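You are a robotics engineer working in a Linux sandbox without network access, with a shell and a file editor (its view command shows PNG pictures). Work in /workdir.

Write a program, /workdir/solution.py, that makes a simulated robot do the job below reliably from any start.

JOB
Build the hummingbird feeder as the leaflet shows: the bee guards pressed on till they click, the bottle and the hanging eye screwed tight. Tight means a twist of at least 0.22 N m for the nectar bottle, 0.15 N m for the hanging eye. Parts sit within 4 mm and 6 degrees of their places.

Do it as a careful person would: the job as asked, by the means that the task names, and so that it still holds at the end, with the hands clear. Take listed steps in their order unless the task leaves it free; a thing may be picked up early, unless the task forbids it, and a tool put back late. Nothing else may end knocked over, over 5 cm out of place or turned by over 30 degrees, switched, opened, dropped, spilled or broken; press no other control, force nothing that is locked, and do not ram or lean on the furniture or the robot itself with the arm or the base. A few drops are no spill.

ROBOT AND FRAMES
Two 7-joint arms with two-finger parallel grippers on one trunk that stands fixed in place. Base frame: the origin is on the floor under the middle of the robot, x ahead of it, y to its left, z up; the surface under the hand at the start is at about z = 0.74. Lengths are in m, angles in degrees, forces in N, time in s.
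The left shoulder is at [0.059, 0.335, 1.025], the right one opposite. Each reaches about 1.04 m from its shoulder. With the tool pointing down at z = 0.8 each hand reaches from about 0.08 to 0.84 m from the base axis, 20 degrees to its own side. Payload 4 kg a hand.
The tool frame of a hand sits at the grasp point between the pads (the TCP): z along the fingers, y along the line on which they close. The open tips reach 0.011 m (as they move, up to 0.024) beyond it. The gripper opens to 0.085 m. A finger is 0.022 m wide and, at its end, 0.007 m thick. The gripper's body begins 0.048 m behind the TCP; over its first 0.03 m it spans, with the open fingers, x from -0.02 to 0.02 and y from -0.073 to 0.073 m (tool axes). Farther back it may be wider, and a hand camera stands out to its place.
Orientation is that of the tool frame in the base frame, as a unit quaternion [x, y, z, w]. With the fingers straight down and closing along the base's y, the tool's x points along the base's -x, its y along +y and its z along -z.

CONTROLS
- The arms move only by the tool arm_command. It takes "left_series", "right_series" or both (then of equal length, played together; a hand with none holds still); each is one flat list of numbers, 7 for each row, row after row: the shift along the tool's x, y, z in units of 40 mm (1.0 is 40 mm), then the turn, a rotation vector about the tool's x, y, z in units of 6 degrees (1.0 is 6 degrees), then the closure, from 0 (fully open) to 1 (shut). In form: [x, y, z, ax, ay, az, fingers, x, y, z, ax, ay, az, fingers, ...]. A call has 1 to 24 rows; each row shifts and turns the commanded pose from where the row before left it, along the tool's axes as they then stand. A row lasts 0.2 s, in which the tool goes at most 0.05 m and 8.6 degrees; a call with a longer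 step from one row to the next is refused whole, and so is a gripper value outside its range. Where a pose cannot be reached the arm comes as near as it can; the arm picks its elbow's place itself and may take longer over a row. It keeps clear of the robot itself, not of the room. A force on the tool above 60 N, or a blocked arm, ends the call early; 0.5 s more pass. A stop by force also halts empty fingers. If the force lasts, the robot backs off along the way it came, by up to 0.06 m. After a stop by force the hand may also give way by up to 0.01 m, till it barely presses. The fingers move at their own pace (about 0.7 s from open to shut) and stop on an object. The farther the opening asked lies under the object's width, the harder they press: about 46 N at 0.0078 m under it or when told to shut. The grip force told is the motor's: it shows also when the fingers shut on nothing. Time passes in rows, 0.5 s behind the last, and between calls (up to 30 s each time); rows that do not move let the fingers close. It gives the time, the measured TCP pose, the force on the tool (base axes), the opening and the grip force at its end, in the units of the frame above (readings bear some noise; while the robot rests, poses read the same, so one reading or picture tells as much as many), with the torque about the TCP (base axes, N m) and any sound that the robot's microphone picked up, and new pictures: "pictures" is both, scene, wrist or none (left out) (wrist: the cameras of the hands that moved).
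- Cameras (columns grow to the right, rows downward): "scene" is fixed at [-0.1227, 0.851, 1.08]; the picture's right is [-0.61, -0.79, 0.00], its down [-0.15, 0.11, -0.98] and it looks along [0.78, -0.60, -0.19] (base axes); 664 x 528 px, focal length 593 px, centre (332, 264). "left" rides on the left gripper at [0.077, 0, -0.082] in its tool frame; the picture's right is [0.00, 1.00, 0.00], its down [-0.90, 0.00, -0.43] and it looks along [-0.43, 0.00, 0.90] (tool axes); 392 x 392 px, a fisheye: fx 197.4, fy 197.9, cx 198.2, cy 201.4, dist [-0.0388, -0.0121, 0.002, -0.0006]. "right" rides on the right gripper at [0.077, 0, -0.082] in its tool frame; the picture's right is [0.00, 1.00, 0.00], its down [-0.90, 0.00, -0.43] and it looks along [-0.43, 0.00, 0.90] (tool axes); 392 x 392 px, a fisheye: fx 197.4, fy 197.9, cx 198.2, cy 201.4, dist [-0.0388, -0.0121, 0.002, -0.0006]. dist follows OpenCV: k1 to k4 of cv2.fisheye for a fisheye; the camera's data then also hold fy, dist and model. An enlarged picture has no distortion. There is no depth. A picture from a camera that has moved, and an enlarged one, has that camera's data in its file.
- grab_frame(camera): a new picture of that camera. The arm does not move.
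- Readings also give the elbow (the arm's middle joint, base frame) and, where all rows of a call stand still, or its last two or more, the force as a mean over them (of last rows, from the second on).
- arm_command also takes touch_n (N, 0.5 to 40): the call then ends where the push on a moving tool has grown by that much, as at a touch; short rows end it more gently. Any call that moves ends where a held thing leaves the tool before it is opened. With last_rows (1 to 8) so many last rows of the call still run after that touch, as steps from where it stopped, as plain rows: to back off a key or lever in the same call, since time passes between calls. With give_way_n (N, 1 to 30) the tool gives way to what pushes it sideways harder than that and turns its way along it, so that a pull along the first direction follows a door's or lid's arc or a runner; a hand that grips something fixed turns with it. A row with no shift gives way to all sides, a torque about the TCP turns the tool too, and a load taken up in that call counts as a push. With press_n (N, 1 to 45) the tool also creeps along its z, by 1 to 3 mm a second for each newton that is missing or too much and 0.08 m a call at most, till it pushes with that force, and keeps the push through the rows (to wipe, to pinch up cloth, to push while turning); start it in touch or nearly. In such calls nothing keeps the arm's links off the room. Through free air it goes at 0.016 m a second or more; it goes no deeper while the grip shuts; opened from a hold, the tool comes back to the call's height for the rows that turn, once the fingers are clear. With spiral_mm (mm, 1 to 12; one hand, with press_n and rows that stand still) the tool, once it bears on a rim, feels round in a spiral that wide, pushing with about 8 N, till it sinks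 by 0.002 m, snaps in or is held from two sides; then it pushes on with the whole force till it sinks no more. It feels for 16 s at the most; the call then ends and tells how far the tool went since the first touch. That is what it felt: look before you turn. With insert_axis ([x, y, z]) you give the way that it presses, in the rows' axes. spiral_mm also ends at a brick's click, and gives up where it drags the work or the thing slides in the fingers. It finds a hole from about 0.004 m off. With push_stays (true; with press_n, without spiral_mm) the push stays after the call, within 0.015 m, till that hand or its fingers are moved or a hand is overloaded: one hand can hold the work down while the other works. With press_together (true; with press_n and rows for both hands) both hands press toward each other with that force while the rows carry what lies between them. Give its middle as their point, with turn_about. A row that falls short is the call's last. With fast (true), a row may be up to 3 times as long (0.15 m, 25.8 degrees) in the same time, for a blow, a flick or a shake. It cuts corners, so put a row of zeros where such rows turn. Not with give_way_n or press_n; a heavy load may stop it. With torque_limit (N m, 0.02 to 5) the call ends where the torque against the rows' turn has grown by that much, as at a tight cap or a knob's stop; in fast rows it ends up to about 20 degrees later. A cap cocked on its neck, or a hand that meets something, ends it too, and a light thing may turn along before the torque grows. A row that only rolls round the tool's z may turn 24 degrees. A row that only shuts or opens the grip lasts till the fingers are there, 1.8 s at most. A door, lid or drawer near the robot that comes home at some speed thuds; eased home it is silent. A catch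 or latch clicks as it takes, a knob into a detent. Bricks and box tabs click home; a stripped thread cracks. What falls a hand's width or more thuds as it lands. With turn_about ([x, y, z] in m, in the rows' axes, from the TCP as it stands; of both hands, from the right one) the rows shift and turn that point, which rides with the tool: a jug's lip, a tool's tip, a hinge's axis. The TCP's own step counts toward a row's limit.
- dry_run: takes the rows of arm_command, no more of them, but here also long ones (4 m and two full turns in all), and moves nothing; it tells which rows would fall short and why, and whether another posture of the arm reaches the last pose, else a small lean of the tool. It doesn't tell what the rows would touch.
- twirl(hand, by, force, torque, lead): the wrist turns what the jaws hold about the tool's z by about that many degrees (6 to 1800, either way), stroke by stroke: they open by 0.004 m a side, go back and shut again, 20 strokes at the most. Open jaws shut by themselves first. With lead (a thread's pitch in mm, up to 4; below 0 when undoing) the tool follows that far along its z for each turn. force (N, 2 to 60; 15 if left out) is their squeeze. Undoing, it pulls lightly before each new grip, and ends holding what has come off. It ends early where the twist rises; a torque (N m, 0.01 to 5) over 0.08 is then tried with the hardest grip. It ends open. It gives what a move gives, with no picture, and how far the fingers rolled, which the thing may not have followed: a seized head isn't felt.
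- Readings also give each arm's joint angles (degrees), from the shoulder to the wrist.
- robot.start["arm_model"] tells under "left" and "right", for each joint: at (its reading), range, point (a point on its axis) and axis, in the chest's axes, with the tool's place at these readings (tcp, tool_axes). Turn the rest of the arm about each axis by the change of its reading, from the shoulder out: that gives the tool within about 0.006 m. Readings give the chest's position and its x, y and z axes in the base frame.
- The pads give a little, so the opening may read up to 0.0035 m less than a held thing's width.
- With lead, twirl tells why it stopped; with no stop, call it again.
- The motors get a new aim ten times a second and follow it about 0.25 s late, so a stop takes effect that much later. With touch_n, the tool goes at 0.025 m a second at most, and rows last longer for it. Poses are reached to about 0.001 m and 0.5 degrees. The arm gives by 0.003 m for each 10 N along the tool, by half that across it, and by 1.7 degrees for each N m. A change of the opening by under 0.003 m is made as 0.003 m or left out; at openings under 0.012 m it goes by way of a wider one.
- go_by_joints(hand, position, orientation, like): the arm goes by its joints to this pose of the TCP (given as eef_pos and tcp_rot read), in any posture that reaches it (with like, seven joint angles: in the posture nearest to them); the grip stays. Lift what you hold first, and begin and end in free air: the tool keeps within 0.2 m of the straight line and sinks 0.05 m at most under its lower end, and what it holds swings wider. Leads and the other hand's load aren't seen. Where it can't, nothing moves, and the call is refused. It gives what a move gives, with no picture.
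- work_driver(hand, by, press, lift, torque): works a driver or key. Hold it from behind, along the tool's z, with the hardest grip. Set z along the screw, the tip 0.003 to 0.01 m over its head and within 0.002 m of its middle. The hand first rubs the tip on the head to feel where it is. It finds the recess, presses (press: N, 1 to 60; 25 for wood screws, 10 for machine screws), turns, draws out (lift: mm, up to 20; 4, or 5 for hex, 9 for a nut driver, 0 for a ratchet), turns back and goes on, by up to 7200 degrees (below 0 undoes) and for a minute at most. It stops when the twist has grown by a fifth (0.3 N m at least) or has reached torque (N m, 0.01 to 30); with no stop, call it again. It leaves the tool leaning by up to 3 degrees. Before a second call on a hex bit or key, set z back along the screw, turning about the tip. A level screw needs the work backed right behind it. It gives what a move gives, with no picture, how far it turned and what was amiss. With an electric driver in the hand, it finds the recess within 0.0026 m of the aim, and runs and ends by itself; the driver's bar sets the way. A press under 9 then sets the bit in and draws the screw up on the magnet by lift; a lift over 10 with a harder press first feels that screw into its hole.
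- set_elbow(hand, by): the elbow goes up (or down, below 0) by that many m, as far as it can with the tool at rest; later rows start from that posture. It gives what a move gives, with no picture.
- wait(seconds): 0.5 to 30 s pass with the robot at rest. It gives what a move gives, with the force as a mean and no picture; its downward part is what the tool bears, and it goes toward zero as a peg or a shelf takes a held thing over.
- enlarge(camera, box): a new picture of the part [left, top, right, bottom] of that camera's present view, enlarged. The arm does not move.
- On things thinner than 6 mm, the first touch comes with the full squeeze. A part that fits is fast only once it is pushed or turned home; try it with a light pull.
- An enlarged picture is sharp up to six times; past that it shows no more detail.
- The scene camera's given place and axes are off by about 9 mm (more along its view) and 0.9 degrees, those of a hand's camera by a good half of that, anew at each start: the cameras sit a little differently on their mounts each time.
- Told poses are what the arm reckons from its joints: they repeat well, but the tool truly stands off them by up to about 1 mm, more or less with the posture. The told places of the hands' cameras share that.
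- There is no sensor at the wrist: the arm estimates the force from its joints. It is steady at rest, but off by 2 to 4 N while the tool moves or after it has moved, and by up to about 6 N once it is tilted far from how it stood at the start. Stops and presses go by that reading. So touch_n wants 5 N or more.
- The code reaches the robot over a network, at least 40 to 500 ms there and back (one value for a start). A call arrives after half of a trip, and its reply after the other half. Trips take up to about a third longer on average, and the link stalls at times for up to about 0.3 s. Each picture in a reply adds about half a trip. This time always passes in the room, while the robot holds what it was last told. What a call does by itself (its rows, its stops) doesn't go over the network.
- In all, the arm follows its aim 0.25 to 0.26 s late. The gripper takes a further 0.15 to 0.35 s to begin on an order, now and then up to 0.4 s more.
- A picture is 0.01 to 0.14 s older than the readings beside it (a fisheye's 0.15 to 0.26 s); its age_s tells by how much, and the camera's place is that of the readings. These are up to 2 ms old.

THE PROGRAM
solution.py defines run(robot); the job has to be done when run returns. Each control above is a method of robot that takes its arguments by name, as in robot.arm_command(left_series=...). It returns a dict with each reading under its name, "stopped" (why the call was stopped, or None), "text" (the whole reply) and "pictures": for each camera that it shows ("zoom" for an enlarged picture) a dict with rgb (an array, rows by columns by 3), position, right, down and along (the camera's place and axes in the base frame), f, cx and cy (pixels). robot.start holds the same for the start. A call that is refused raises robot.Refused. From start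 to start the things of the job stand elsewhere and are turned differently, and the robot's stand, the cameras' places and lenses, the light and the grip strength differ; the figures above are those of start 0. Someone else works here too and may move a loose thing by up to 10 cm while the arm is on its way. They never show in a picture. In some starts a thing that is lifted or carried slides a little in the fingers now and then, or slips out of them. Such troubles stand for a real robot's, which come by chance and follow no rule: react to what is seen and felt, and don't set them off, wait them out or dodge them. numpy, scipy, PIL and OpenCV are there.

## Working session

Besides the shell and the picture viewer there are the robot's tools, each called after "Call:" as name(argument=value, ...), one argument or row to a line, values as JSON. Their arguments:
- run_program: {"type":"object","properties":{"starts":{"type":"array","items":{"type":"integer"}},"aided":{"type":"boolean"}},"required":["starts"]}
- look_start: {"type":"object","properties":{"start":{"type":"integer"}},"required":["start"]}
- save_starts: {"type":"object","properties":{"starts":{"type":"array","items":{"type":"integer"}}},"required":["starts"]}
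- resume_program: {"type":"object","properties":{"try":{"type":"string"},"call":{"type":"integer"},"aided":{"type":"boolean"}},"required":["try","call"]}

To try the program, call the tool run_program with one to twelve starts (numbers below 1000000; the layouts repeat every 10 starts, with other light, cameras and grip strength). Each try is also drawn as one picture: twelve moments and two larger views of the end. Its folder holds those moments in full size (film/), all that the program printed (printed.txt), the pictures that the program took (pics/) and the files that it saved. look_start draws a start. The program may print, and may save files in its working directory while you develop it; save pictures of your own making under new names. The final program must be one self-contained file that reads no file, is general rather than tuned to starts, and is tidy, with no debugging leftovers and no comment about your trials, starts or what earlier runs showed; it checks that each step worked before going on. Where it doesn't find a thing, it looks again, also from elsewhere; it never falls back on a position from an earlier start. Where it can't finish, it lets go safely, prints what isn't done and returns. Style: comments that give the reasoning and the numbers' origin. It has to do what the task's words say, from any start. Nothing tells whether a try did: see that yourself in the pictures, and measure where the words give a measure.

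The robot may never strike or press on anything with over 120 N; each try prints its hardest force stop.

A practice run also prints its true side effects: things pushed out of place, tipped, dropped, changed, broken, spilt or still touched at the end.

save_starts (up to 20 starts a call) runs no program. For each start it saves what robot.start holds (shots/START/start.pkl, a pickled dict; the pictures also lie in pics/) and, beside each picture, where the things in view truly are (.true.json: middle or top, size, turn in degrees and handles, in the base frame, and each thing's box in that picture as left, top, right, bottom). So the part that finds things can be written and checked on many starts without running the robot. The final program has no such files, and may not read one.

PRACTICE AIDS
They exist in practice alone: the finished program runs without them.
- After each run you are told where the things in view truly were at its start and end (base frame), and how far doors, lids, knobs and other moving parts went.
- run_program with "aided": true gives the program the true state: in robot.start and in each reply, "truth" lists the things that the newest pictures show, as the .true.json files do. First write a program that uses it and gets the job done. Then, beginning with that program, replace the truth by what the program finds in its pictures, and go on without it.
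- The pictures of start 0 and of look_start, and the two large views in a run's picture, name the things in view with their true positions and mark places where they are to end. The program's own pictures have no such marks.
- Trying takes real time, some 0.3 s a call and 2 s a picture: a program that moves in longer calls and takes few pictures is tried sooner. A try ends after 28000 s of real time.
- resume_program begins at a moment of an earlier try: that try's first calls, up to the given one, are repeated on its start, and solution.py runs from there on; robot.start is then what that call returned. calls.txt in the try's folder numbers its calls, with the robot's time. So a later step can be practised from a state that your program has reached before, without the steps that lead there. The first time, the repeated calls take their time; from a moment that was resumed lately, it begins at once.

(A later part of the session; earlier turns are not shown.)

View /tmp/m1.png

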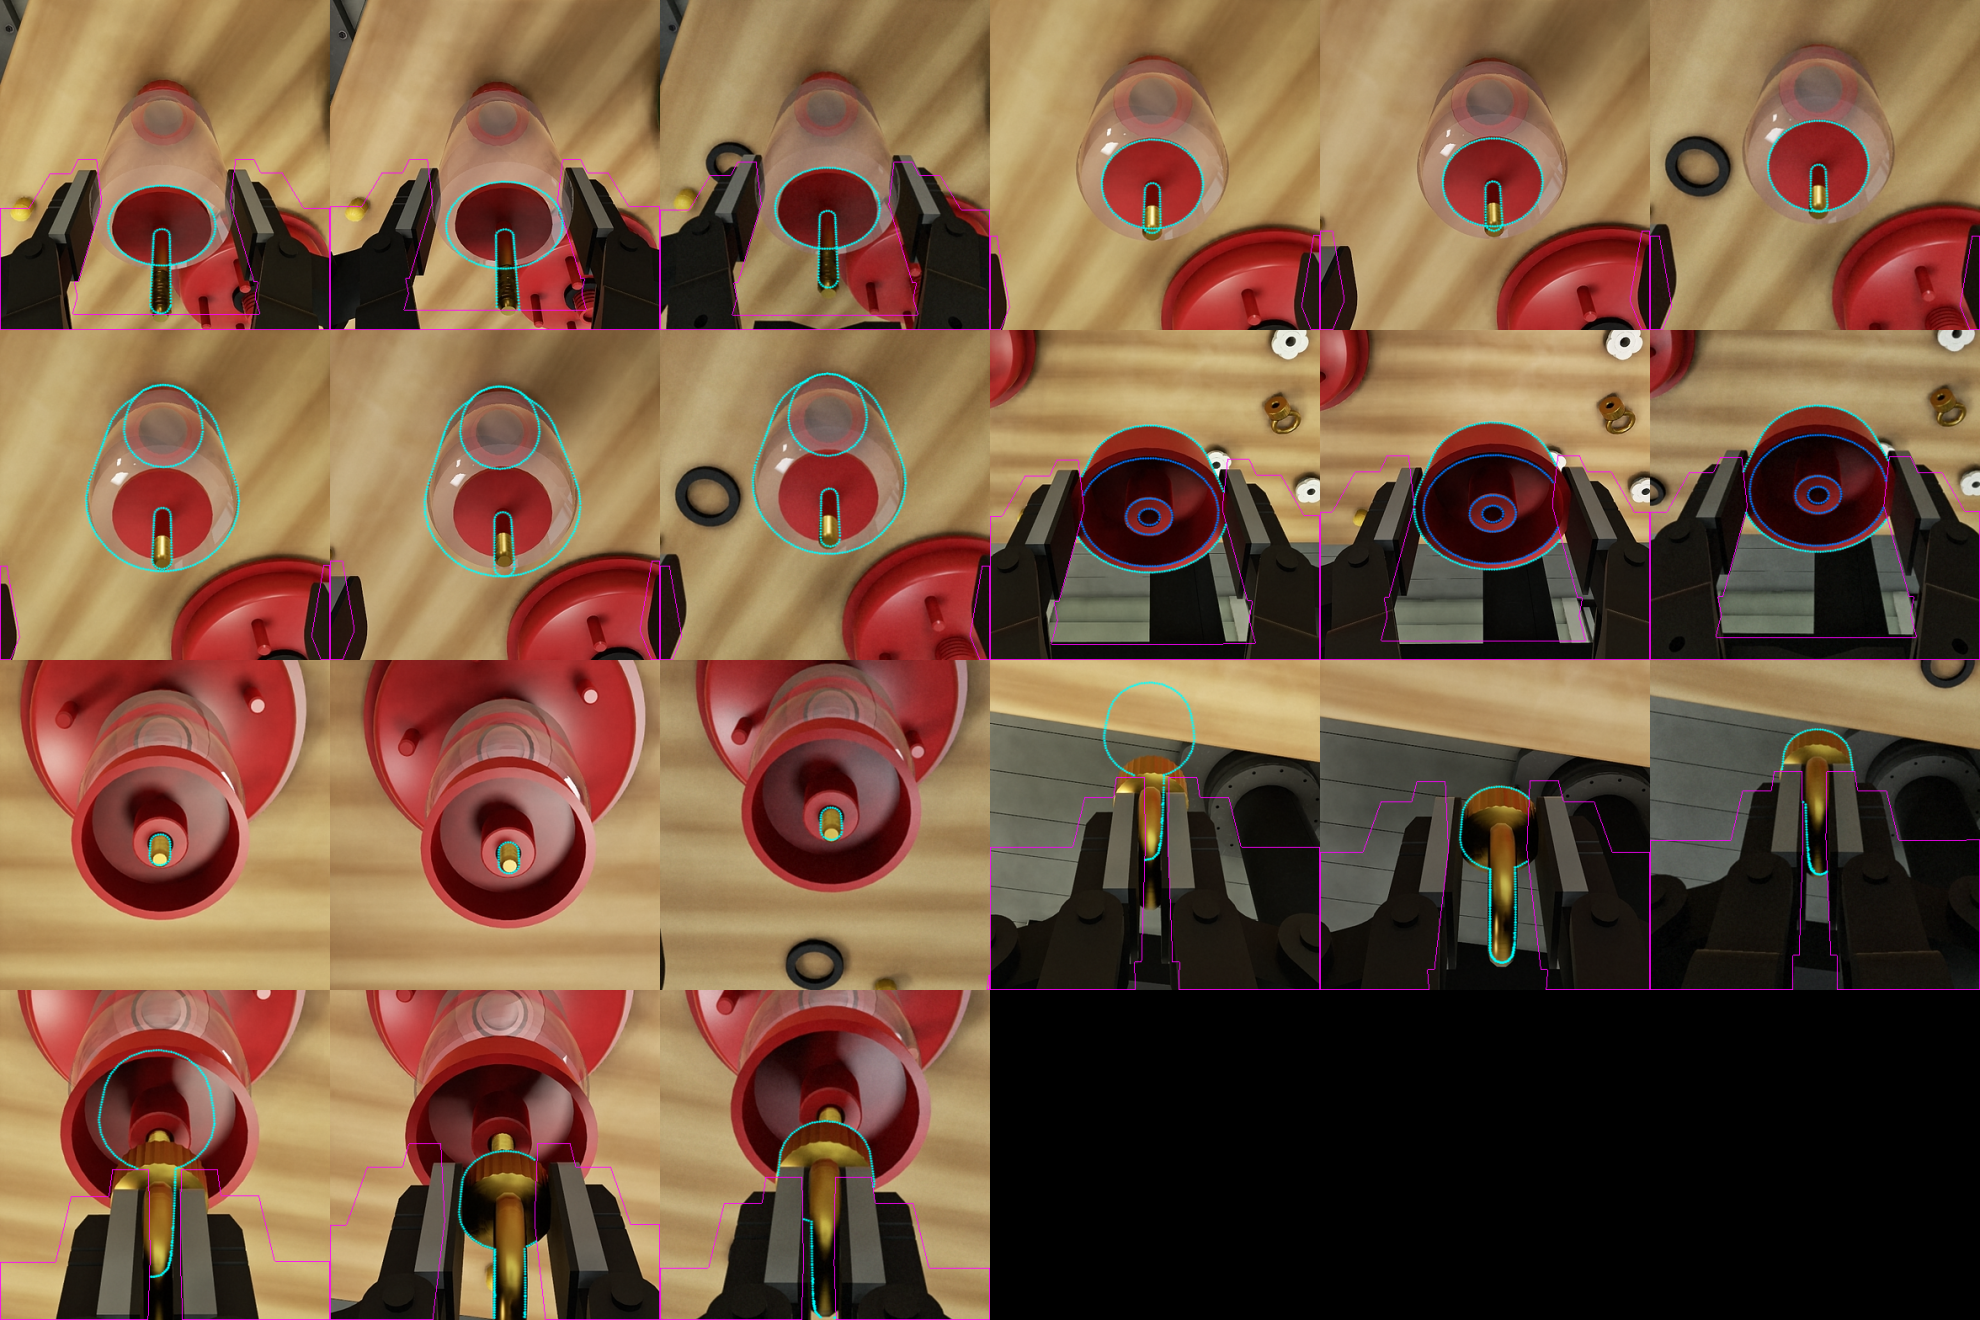

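```bash
cd /workdir; ls; ls src dev; wc src/*; cat src/1_base.py src/2_shapes.py
```

```text
dev
mont.py
pics
runs
shots
solution.py
src
start0
truth.py
dev:
core0.py
data.py
exp1.py
exp2.py
exp3.py
exp4.py
exp5.py
exp6.py
exp7.py
explib.py
explib2.py
explib3.py
lg.py
lg2.py
mounts2.pkl
mounts3.pkl
probe1.py
probe2.py
shapefit.py
t_cal.py
t_cal2.py
t_det.py
t_det2.py
t_fl.py
t_sh.py
t_sh2.py
vt.py

src:
1_base.py
2_shapes.py
3_vision.py
4_room.py
5_arm.py
  109   418  3294 src/1_base.py
  121   851  5805 src/2_shapes.py
  298  1919 15183 src/3_vision.py
  214  1388 11177 src/4_room.py
  195  1131  9569 src/5_arm.py
  937  5707 45028 total
"""Builds the hummingbird feeder in the leaflet's order.

The hand cameras find each part by its colour and fit its outline to it. The
part in the fingers and the place it goes to are measured in the same picture,
and every step is checked by eye or by feel before the next one begins.
Lengths are in m and angles in degrees, unless marked as mm.
"""
from dataclasses import dataclass, field
from functools import cached_property, lru_cache

import cv2
import numpy as np
from scipy.spatial.transform import Rotation

MM = 1e-3
UP = np.array([0.0, 0.0, 1.0])
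FLAT = np.array([1.0, 1.0, 0.0])


class Trouble(Exception):
    """A step did not go as planned; the job looks again and retries it."""


# ---------------------------------------------------------------- geometry

def spin(vector):
    """Rotation matrix of a rotation vector in degrees."""
    return cv2.Rodrigues(np.radians(np.asarray(vector, float)))[0]


def turn_of(R):
    """Rotation vector of a rotation matrix, in degrees."""
    return np.degrees(Rotation.from_matrix(R).as_rotvec())


def level(azimuth):
    """The level unit vector with that azimuth."""
    return np.array([np.cos(np.radians(azimuth)), np.sin(np.radians(azimuth)), 0.0])


def azimuth(vector):
    return np.degrees(np.arctan2(vector[1], vector[0]))


def nearest(angle, to, period=360):
    """The angle plus that multiple of the period which brings it nearest to another."""
    return to + (angle - to + period / 2) % period - period / 2


def aim(side, tilt=0):
    """Tool axes with the camera towards the azimuth side and the fingers tilted that way from straight down."""
    return spin(UP * side) @ spin((0, -tilt, 0)) @ np.diag([1.0, -1.0, -1.0])


def swing(start, end):
    """The smallest rotation that takes one direction into another, as a rotation vector."""
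    pivot = np.cross(start, end)
    sine = np.linalg.norm(pivot)
    return pivot * np.degrees(np.arctan2(sine, start @ end)) / max(sine, 1e-9)


def apart(a, b):
    """Distance as seen from above."""
    return float(np.hypot(a[0] - b[0], a[1] - b[1]))


def ramp(value, low, high):
    return np.clip((value - low) / (high - low), 0, 1)


@dataclass
class Pose:
    p: np.ndarray
    R: np.ndarray = field(default_factory=lambda: np.eye(3))

    def __matmul__(self, other):
        return Pose(self.p + self.R @ other.p, self.R @ other.R)

    def __add__(self, shift):
        return Pose(self.p + shift, self.R)

    def __call__(self, points):
        return np.asarray(points) @ self.R.T + self.p

    def inverse(self):
        return Pose(-self.R.T @ self.p, self.R.T)

    def nudged(self, step):
        """Shifted by step[:3] and turned about its own origin by step[3:6], both in base axes."""
        return Pose(self.p + step[:3], spin(step[3:6]) @ self.R)

    def turned(self, vector, about):
        """Turned by that rotation vector about a point, both in the base frame."""
        return Pose(about + spin(vector) @ (self.p - about), spin(vector) @ self.R)

    @property
    def axis(self):
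        return self.R[:, 2]

    @property
    def lean(self):
        """Angle between its z and the vertical."""
        return float(np.degrees(np.arccos(np.clip(self.R[2, 2], -1, 1))))

    @property
    def yaw(self):
        return azimuth(self.R[:, 0])


# ------------------------------------------------------------------ shapes
# Sizes in mm, measured on close pictures of the parts. A part's frame has its
# origin in the middle of its foot and z along its axis, as it sits on the feeder.

def lathe(profile, at=(0, 0), sides=24):
    """Corners of a convex turned solid; the profile holds (radius, height) pairs."""
    angles = np.arange(sides) * 2 * np.pi / sides
    return np.array([[at[0] + r * np.cos(a), at[1] + r * np.sin(a), z]
                     for r, z in profile for a in angles]) * MM


def hoop(section, sides=32):
    """A ring with that cross-section, cut into convex wedges."""
    rims = lathe(section, sides=sides).reshape(len(section), sides, 3)
    return [np.vstack([rims[:, k - 1], rims[:, k]]) for k in range(sides)]


def box(xs, ys, zs):
    return np.array([[x, y, z] for x in xs for y in ys for z in zs]) * MM


def tube(radius, middle, height):
    """Cross-section of a round tube, for hoop()."""
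    return [(middle + radius * np.cos(a), height + radius * np.sin(a)) for a in np.arange(12) * np.pi / 6]


def fives(radius):
    """Five places on a circle, the first one on the x axis."""
    return [radius * level(72 * k)[:2] for k in range(5)]


@dataclass
class Shape:
    solids: dict                                  # colour -> convex solids of that colour
    creases: list = field(default_factory=list)   # (x, y, z, radius): rims that show only by their shading
    period: float = 0                             # it looks the same after this turn; 0 if it is round

    @cached_property
    def pieces(self):
        return [solid for solids in self.solids.values() for solid in solids]

    @cached_property
    def corners(self):
        return np.vstack(self.pieces)

    @cached_property
    def middle(self):
        return UP * self.corners[:, 2].max() / 2 if self.solids else UP * self.creases[0][2] * MM

    @cached_property
    def radius(self):
        return float(np.linalg.norm(self.corners - self.middle, axis=1).max())

    def resting(self, middle, floor, lean=0, yaw=0):
        """Its pose on a floor of that height, with its middle over that point and its axis leaning towards the yaw."""
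        R = spin(UP * yaw) @ spin((0, lean, 0))
        return Pose((middle - R @ self.middle) * FLAT + UP * (floor - (self.corners @ R[2]).min()), R)


def moved(solid, vector, at=(0, 0, 0)):
    return Pose(np.array(at) * MM, spin(vector))(solid)


TABLE = 0.74
POST_CIRCLE, POST_TOP = 0.046, 0.054
FLANGE, DECK, DECK_RADIUS, NECK_TOP = 0.008, 0.030, 0.066, 0.050
BOTTLE_SEAT, CAP_TOP, STUD_TOP = 0.036, 0.151, 0.181   # all heights over the table

POST = Shape({}, [(0, 0, 54, 3.0), (0, 0, 52.7, 3.9)])
NECK = Shape({}, [(0, 0, 50, 10.9), (0, 0, 50, 8.2)])
BASE = Shape({'red': [lathe([(72, 0), (73.9, 4), (73.9, 8)], sides=64), lathe([(13, 30), (13, 50)]),
                      lathe([(66, 8), (66, 26), (65, 29), (62, 30)], sides=64)]
              + [lathe([(4, 30), (4, 54)], at, 12) for at in fives(46)]},
             [(*at, 54, 3.0) for at in fives(46)] + NECK.creases, 72)
RING = Shape({'green': [lathe([(72.7, 0), (72.7, 14)], sides=48)] + hoop(tube(3.8, 97.8, 8), 40)
              + [moved(box((70, 97), (-4, 4), (4, 10)), UP * 72 * k) for k in range(5)]}, period=72)
GASKET = Shape({'black': hoop([(13.8, 0), (19.9, 0), (19.9, 6), (13.8, 6)])})
FLOWER = Shape({'white': [lathe([(9.6, 0), (9.6, 10)]), lathe([(15.4, 10.2), (12, 14)], sides=40)]
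                + [lathe([(8.7, 11.15), (8.7, 14)], at) for at in fives(7.57)]}, [(0, 0, 14, 4.4)], 72)
GUARD = Shape({'yellow': [lathe([(7.6, 0), (7.6, 10.3), (7.1, 12), (4.3, 14), (1.5, 15)])]})
STUD = Shape({'yellow': [lathe([(3, 135), (3, 144), (2.4, 145)], sides=16)]})
COLLAR = lathe([(22, 0), (22, 15.8)])
BOTTLE = Shape({'red': [COLLAR],
                'clear': [COLLAR, lathe([(12.7, 15.8), (29, 43.6), (29, 107.6), (27, 112), (20.5, 115)], sides=32)],
                'yellow': [lathe([(3, 115), (3, 145)], sides=12)]})
MOAT = Shape({'red': [lathe([(25, 0), (26.8, 20)], sides=40)]}, [(0, 0, 20, 23.65), (0, 0, 20, 7.95), (0, 0, 20, 3.6)])
EYE = Shape({'yellow': [lathe([(10.6, 0), (10.6, 9.3), (3, 14.6)])]
             + [moved(wedge, (0, 90, 0), (0, 0, 28)) for wedge in hoop(tube(2.6, 12.35, 0), 24)]}, period=180)


def fingertip(opening):
    """How far the tips stand beyond the TCP; the fingers swing on links 57 mm long."""
    return np.sqrt(0.05715 ** 2 - (min(opening, 0.086) / 2 - 0.0049) ** 2) - 0.0326


def hand_boxes(opening):
    """The fingers, their links and the palm at that opening, as (x, y, z) ranges in mm in the tool's frame."""
    y, z = opening / 2 / MM, fingertip(opening) / MM
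    finger = [((-11, 11), (y + 0.5, y + 7.5), (z - 38, z)),
              ((-13.5, 13.5), (y + 7, y + 14), (z - 40, z - 13)),
              ((-19.5, 19.5), (y + 2, y + 31), (-50, z - 38))]
    wide = 64 + y / 4.7
    return (finger + [(xs, (-ys[1], -ys[0]), zs) for xs, ys, zs in finger]
            + [((-20, 20), (-wide, wide), (-95, -48)), ((-37, 37), (-43, 43), (-145, -78))])


# Out of the camera's sight: the camera with its bracket, the plug opposite, and the wrist.
WRIST_BOXES = [((55, 99), (-22, 22), (-110, -66)), ((-66, -30), (-25, 25), (-140, -85)),
               ((30, 87), (-45, 45), (-185, -110)), ((-48, 48), (-48, 48), (-340, -145))]


@lru_cache
def hand_points(opening_mm):
    """Points about 8 mm apart on the surface of the hand and wrist, in the tool's frame."""
    clouds = []
    for ranges in hand_boxes(opening_mm * MM) + WRIST_BOXES:
        grid = np.stack(np.meshgrid(*[np.linspace(a, b, 2 + int((b - a) / 9)) for a, b in ranges]), -1).reshape(-1, 3)
        clouds.append(grid[np.any((grid == grid.min(axis=0)) | (grid == grid.max(axis=0)), axis=1)])
    return np.vstack(clouds) * MM
```

```bash
cd /workdir; cat src/3_vision.py
```

```text
# ------------------------------------------------------------------ vision

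class View:
    """One picture of a hand camera, with the camera's corrected place."""

    def __init__(self, picture, tool, opening, mount):
        self.picture, self.tool, self.opening = picture, tool, opening
        self.size = np.array(picture['rgb'].shape[1::-1])
        self.focal = np.array([picture['f'], picture.get('fy', picture['f'])])
        self.middle = np.array([picture['cx'], picture['cy']])
        self.lens = picture['dist'] if picture.get('model') == 'fisheye' else None
        self.mount(mount)
        self.smooth = cv2.GaussianBlur(picture['rgb'].astype(np.float32), (0, 0), 0.8)
        # Ratios of the channels hardly change in the hand's shadow. The 4 keeps noise in the dark small.
        log = np.log(self.smooth + 4)
        self.redness = log[..., 0] - log[..., 1]
        self.yellowness = log[..., 1] - log[..., 2]
        self.tints = {}

    def mount(self, error):
        """Corrects the told place of the camera by a shift and a turn in the tool's axes."""
        told = np.array([self.picture[name] for name in ('right', 'down', 'along')])
        self.eye = self.picture['position'] + self.tool.R @ error[:3]
        self.axes = told @ spin(self.tool.R @ error[3:]).T

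    @cached_property
    def hidden(self):
        """Mask of what the hand covers, and of the dark corners round a fisheye picture."""
        mask = self.paint([box(*ranges) for ranges in hand_boxes(self.opening)], self.tool, 1)
        if self.lens is not None:
            columns, rows = np.meshgrid(*map(np.arange, self.size))
            mask[np.hypot(columns - self.middle[0], rows - self.middle[1]) > 1.03 * self.focal[0]] = 1
        return mask

    def project(self, points):
        d = (np.asarray(points) - self.eye) @ self.axes.T
        if self.lens is None:
            return d[..., :2] / np.maximum(d[..., 2:], 0.005) * self.focal + self.middle
        side = np.linalg.norm(d[..., :2], axis=-1, keepdims=True) + 1e-12
        angle = np.arctan2(side, d[..., 2:])
        bent = angle * np.polyval([*self.lens[::-1], 1], angle ** 2)
        return d[..., :2] / side * bent * self.focal + self.middle

    def meet(self, pixel, height):
        """Where the ray through that pixel reaches that height."""
        flat = (np.asarray(pixel, float) - self.middle) / self.focal
        if self.lens is not None:
            flat = cv2.fisheye.undistortPoints(flat.reshape(1, 1, 2), np.eye(3), np.array(self.lens))[0, 0]
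        ray = flat @ self.axes[:2] + self.axes[2]
        return self.eye + ray * (height - self.eye[2]) / min(ray[2], -1e-3)

    def scale(self, point):
        """Pixels per metre at that point."""
        step = self.project([point, point + self.axes[0] * MM, point + self.axes[1] * MM])
        return float(np.linalg.norm(step[1:] - step[0], axis=1).mean() / MM)

    def tint(self, colour):
        """How well each pixel fits that colour: about 0 on wood, about 1 on the part."""
        if colour not in self.tints:
            # (redness, yellowness): wood (0.21, 0.48), white (0.05, 0.1), red (over 0.8, 0.05),
            # yellow and brass (0.3, over 1), green (under -0.2, 0.4), the bottle's wall (0.3, 0.15).
            a, b, rgb = self.redness, self.yellowness, self.smooth
            tint = {
                'red': lambda: (a - 0.4 * b - 0.15) / 0.5,
                'yellow': lambda: (b + 1.5 * np.minimum(a, 0) - 0.58) / 0.5,
                'green': lambda: (0.15 - a) / 0.35,
                'white': lambda: (0.44 - np.hypot(a - 0.05, b - 0.08)) / 0.3 * ramp(rgb[..., 2], 25, 45),
                'black': lambda: np.log(100 / (rgb[..., 0] + 8)) / 0.7,
                'clear': lambda: (0.42 - b) / 0.2,
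                'wood': lambda: (0.24 - np.hypot(a - 0.22, (b - 0.52) * 0.8)) / 0.1,
                'shade': lambda: np.log(rgb @ [0.5, 1, 1] + 50) / 0.1,
            }[colour]().astype(np.float32)
            self.tints[colour] = tint if colour in ('shade', 'black') else np.clip(tint, -0.2, 1.6)
        return self.tints[colour]

    def patches(self, colour):
        """Masks of the connected patches that are clearly of that colour."""
        a, b = self.redness, self.yellowness
        mask = {
            'red': lambda: self.tint('red') > 0.7,
            'yellow': lambda: self.tint('yellow') > 0.5,
            'green': lambda: (a < -0.02) & (b > 0.25),
            'white': lambda: (self.tint('white') > 0.85) & (a < 0.15) & (self.smooth[..., 0] > 60),
            'black': lambda: (self.tint('black') > 0.6) & (np.abs(a) < 0.25) & (b < 0.36),
            'clear': lambda: (b < 0.3) & (a > 0.14) & (a < 0.7),
        }[colour]() & (self.hidden == 0)
        mask = mask.astype(np.uint8)
        if colour == 'clear':   # the blurred rim of every red thing has this colour too
            mask = cv2.morphologyEx(mask, cv2.MORPH_OPEN, np.ones((4, 4), np.uint8))
        count, labels, stats, _ = cv2.connectedComponentsWithStats(cv2.dilate(mask, np.ones((3, 3), np.uint8)))
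        return [(labels == k) & (mask > 0) for k in range(1, count) if stats[k, cv2.CC_STAT_AREA] >= 45]

    def paint(self, solids, pose, grow=0):
        """Mask of the solids at that pose, grown by so many pixels."""
        mask = np.zeros(self.size[::-1], np.uint8)
        for solid in solids:
            hull = cv2.convexHull(np.clip(self.project(pose(solid)) * 16, -1e5, 1e5).astype(np.int32))
            cv2.fillConvexPoly(mask, hull, 1, shift=4)
        return cv2.dilate(mask, np.ones((2 * grow + 1,) * 2, np.uint8)) if grow else mask

    def hide(self, shape, pose):
        """Leaves a part in the fingers out of all later searches in this picture."""
        own = np.any([self.tint(colour) > 0.3 for colour in shape.solids], axis=0)
        self.hidden |= cv2.dilate(self.paint(shape.pieces, pose, 3) & own, np.ones((5, 5), np.uint8))

    def sees(self, pixels):
        """Whether these pixels lie in the picture and are not hidden by the hand."""
        inside = np.all((pixels > 2) & (pixels < self.size - 3), axis=-1)
        return inside & (pick(self.hidden, pixels) == 0)


def pick(image, pixels):
    """The image's values at the nearest pixels."""
    column = np.clip(np.rint(pixels[..., 0]).astype(int), 0, image.shape[1] - 1)
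    row = np.clip(np.rint(pixels[..., 1]).astype(int), 0, image.shape[0] - 1)
    return image[row, column]


@dataclass
class Contour:
    colour: str
    points: np.ndarray     # in the part's frame
    pixels: np.ndarray
    normals: np.ndarray    # in the picture, pointing out of the part

    def __getitem__(self, keep):
        return Contour(self.colour, self.points[keep], self.pixels[keep], self.normals[keep])


def outline(view, shape, pose, spacing=4.0):
    """The visible silhouette of each colour of the shape, and its creases, as points about so many pixels apart."""
    groups = [(colour, solids, True) for colour, solids in shape.solids.items()]
    if shape.creases:
        groups.append(('shade', [lathe([(r, z)], (x, y), 32) for x, y, z, r in shape.creases], False))
    contours = []
    for colour, solids, merge in groups:
        ends = []
        for solid in solids:
            order = cv2.convexHull(view.project(pose(solid)).astype(np.float32), returnPoints=False)[:, 0]
            ends.append(np.stack([solid[order], solid[np.roll(order, -1)]], axis=1))
        ends = np.concatenate(ends)
        sides = np.diff(view.project(pose(ends)), axis=1)[:, 0]
        length = np.clip(np.linalg.norm(sides, axis=1), 1e-6, 500)
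        run = np.cumsum(length)
        along = np.arange(spacing / 2, run[-1], spacing)
        side = np.searchsorted(run, along)
        share = ((run[side] - along) / length[side])[:, None]
        points = ends[side, 0] * share + ends[side, 1] * (1 - share)
        normals = sides[side, ::-1] * [1, -1] / length[side, None]
        contour = Contour(colour, points, view.project(pose(points)), normals)
        keep = view.sees(contour.pixels)
        if merge and len(solids) > 1:
            keep &= pick(view.paint(solids, pose), contour.pixels + 1.6 * normals) == 0
        if keep.any():
            contours.append(contour[keep])
    return contours


def drop(view, contour, pixels, gap):
    """How clearly the contour's colour ends at these pixels, from 0 to 1; a crease counts either way round."""
    tint, step = view.tint(contour.colour), gap * contour.normals[:, None]
    change = pick(tint, pixels - step) - pick(tint, pixels + step)
    return np.clip(np.abs(change) if contour.colour == 'shade' else change, 0, 1)


def slide(view, contours, reach):
    """The shift in the picture, up to so many pixels, at which the contours fit best, and how well."""
    every = max(1, sum(len(c.pixels) for c in contours) // 150)
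    thin = [c[::every] for c in contours]
    shift = np.zeros(2)
    while True:   # from coarse to fine
        gap = max(1.2, reach / 10)
        steps = np.arange(-int(reach / gap), int(reach / gap) + 1) * gap
        shifts = np.stack(np.meshgrid(steps, steps), axis=-1).reshape(-1, 2)
        score = np.concatenate([drop(view, c, c.pixels[:, None] + shift + shifts, max(gap, 1.5)) for c in thin]).mean(0)
        best = np.argmax(score - 0.02 * np.linalg.norm(shifts, axis=1) / max(reach, 1))
        shift, reach = shift + shifts[best], 2 * gap
        if gap < 1.6:
            return shift, score[best]


def find_edges(view, contour, reach):
    """For each contour point: how far along its normal the nearest clear edge lies, and how clear it is."""
    steps = np.arange(-np.ceil(reach) - 2, np.ceil(reach) + 3)
    where = (contour.pixels[:, None] + steps[:, None] * contour.normals[:, None]).astype(np.float32)
    profile = cv2.remap(view.tint(contour.colour), where[..., 0], where[..., 1], cv2.INTER_LINEAR,
                        borderMode=cv2.BORDER_REPLICATE)
    fall, steps = profile[:, :-2] - profile[:, 2:], steps[1:-1]
    if contour.colour == 'shade':
        fall = np.abs(fall)
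    peak = (fall[:, 1:-1] >= fall[:, :-2]) & (fall[:, 1:-1] >= fall[:, 2:])
    merit = peak * np.sqrt(np.maximum(fall[:, 1:-1], 0)) * np.exp(-0.5 * (steps[1:-1] / reach) ** 2)
    best = 1 + np.argmax(merit, axis=1)
    left, top, right = (fall[np.arange(len(fall)), best + k] for k in (-1, 0, 1))
    offset = steps[best] + np.clip(0.5 * (right - left) / np.maximum(2 * top - left - right, 1e-3), -1, 1)
    return offset, ramp(top, 0.12, 0.45) * (top >= np.maximum(left, right))


@dataclass
class Edges:
    """Edges found in one view, with the points of the shape that they belong to."""
    view: View
    points: np.ndarray
    pixels: np.ndarray
    normals: np.ndarray
    weight: np.ndarray

    def miss(self, pose):
        """Pixels by which each edge lies outside the shape at that pose."""
        return np.sum((self.pixels - self.view.project(pose(self.points))) * self.normals, axis=1)


def gather(view, contours, found):
    """Joins the contours with the (offset, weight) found for each."""
    return Edges(view, np.concatenate([c.points for c in contours]),
                 np.concatenate([c.pixels + offset[:, None] * c.normals for c, (offset, _) in zip(contours, found)]),
                 np.concatenate([c.normals for c in contours]), np.concatenate([weight for _, weight in found]))


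def settle(miss, weight, spread, start, tolerance):
    """Robust least squares: the values near zero, within their spreads, for which miss(values) is least.

    Neighbouring edge points err together, so all of them count as 25 readings good to half a pixel.
    """
    values, free = np.array(start, float), np.flatnonzero(spread)
    base = miss(values)
    slopes = np.stack([(miss(values + 0.01 * spread * (np.arange(len(spread)) == k)) - base) / 0.01
                       for k in free], axis=1)
    change = np.zeros(len(free))
    for round_ in range(5):
        left = base + slopes @ change
        trust = weight / (1 + (left / (tolerance * (3 if round_ < 2 else 1))) ** 2) ** 2 * 100 / len(weight)
        change = np.linalg.solve(slopes.T @ (slopes * trust[:, None]) + np.eye(len(free)),
                                 -slopes.T @ (base * trust) - values[free] / spread[free])
    values[free] += change * spread[free]
    return values


@dataclass
class Fit:
    pose: Pose
    support: float = 0.0   # share of the visible outline on which an edge was found
    seen: int = 0          # points of the outline that are in view
    edges: Edges = None


def fit(view, shape, guess, reach, turns=(0,), spread=None):
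    """Fits the shape to the picture, up to reach from the guess and trying these turns about the vertical.

    spread tells how freely it may shift and turn (base axes). By default it keeps its height and lean.
    """
    if spread is None:
        spread = [0.02, 0.02, 0, 0, 0, 15 if shape.period or guess.lean > 20 else 0]
    spread = np.append(spread, 0.7)   # last: pixels by which blur fattens the whole outline
    scale = view.scale(guess(shape.middle))
    tried = []
    for turn in turns:
        pose = guess.turned(UP * turn, guess(shape.middle))
        contours = outline(view, shape, pose, 6.0)
        if contours:
            tried.append((*slide(view, contours, reach * scale), pose, contours))
    if not tried:
        return Fit(guess)
    shift, _, start, contours = max(tried, key=lambda entry: entry[1])
    edges = gather(view, contours, [(c.normals @ shift, np.ones(len(c.pixels))) for c in contours])
    values = np.zeros(7)
    # A part that may turn can be off by some degrees yet, which moves its far ends most.
    first = 2.5 + (0.07 * np.ptp(edges.pixels, axis=0).max() / 2 if spread[3:6].any() else 0)
    for search in (None, first, (first + 2) / 2, 2.0):
        if search:
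            contours = outline(view, shape, start.nudged(values))
            if not contours:
                return Fit(guess)
            edges = gather(view, contours, [find_edges(view, c, search) for c in contours])
        values = settle(lambda v: edges.miss(start.nudged(v)) - v[6], edges.weight, spread, values,
                        search / 2 if search else 100)
    pose = start.nudged(values)
    close = np.abs(edges.miss(pose) - values[6]) < max(1.2, 0.35 * MM * scale)
    return Fit(pose, float(np.mean(close * edges.weight)), len(close), edges)


def calibrate(sightings, pose, mount):
    """The camera's mount error and the part's pose that explain the edges in all views of one upright part."""
    # The mounts are off by some 5 mm and half a degree; the part stands on the table.
    spread = np.array([0.006] * 3 + [0.7] * 3 + [0.02, 0.02, 0, 0, 0, 10, 0.7])

    def miss(values):
        for edges in sightings:
            edges.view.mount(values[:6])
        return np.concatenate([edges.miss(pose.nudged(values[6:12])) - values[12] for edges in sightings])

    weight = np.concatenate([edges.weight for edges in sightings]) * len(sightings)
    values = np.append(mount, np.zeros(7))
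    for tolerance in (100, 3, 1):
        values = settle(miss, weight, spread, values, tolerance)
    return values[:6], pose.nudged(values[6:12]), float(np.median(np.abs(miss(values))))
```

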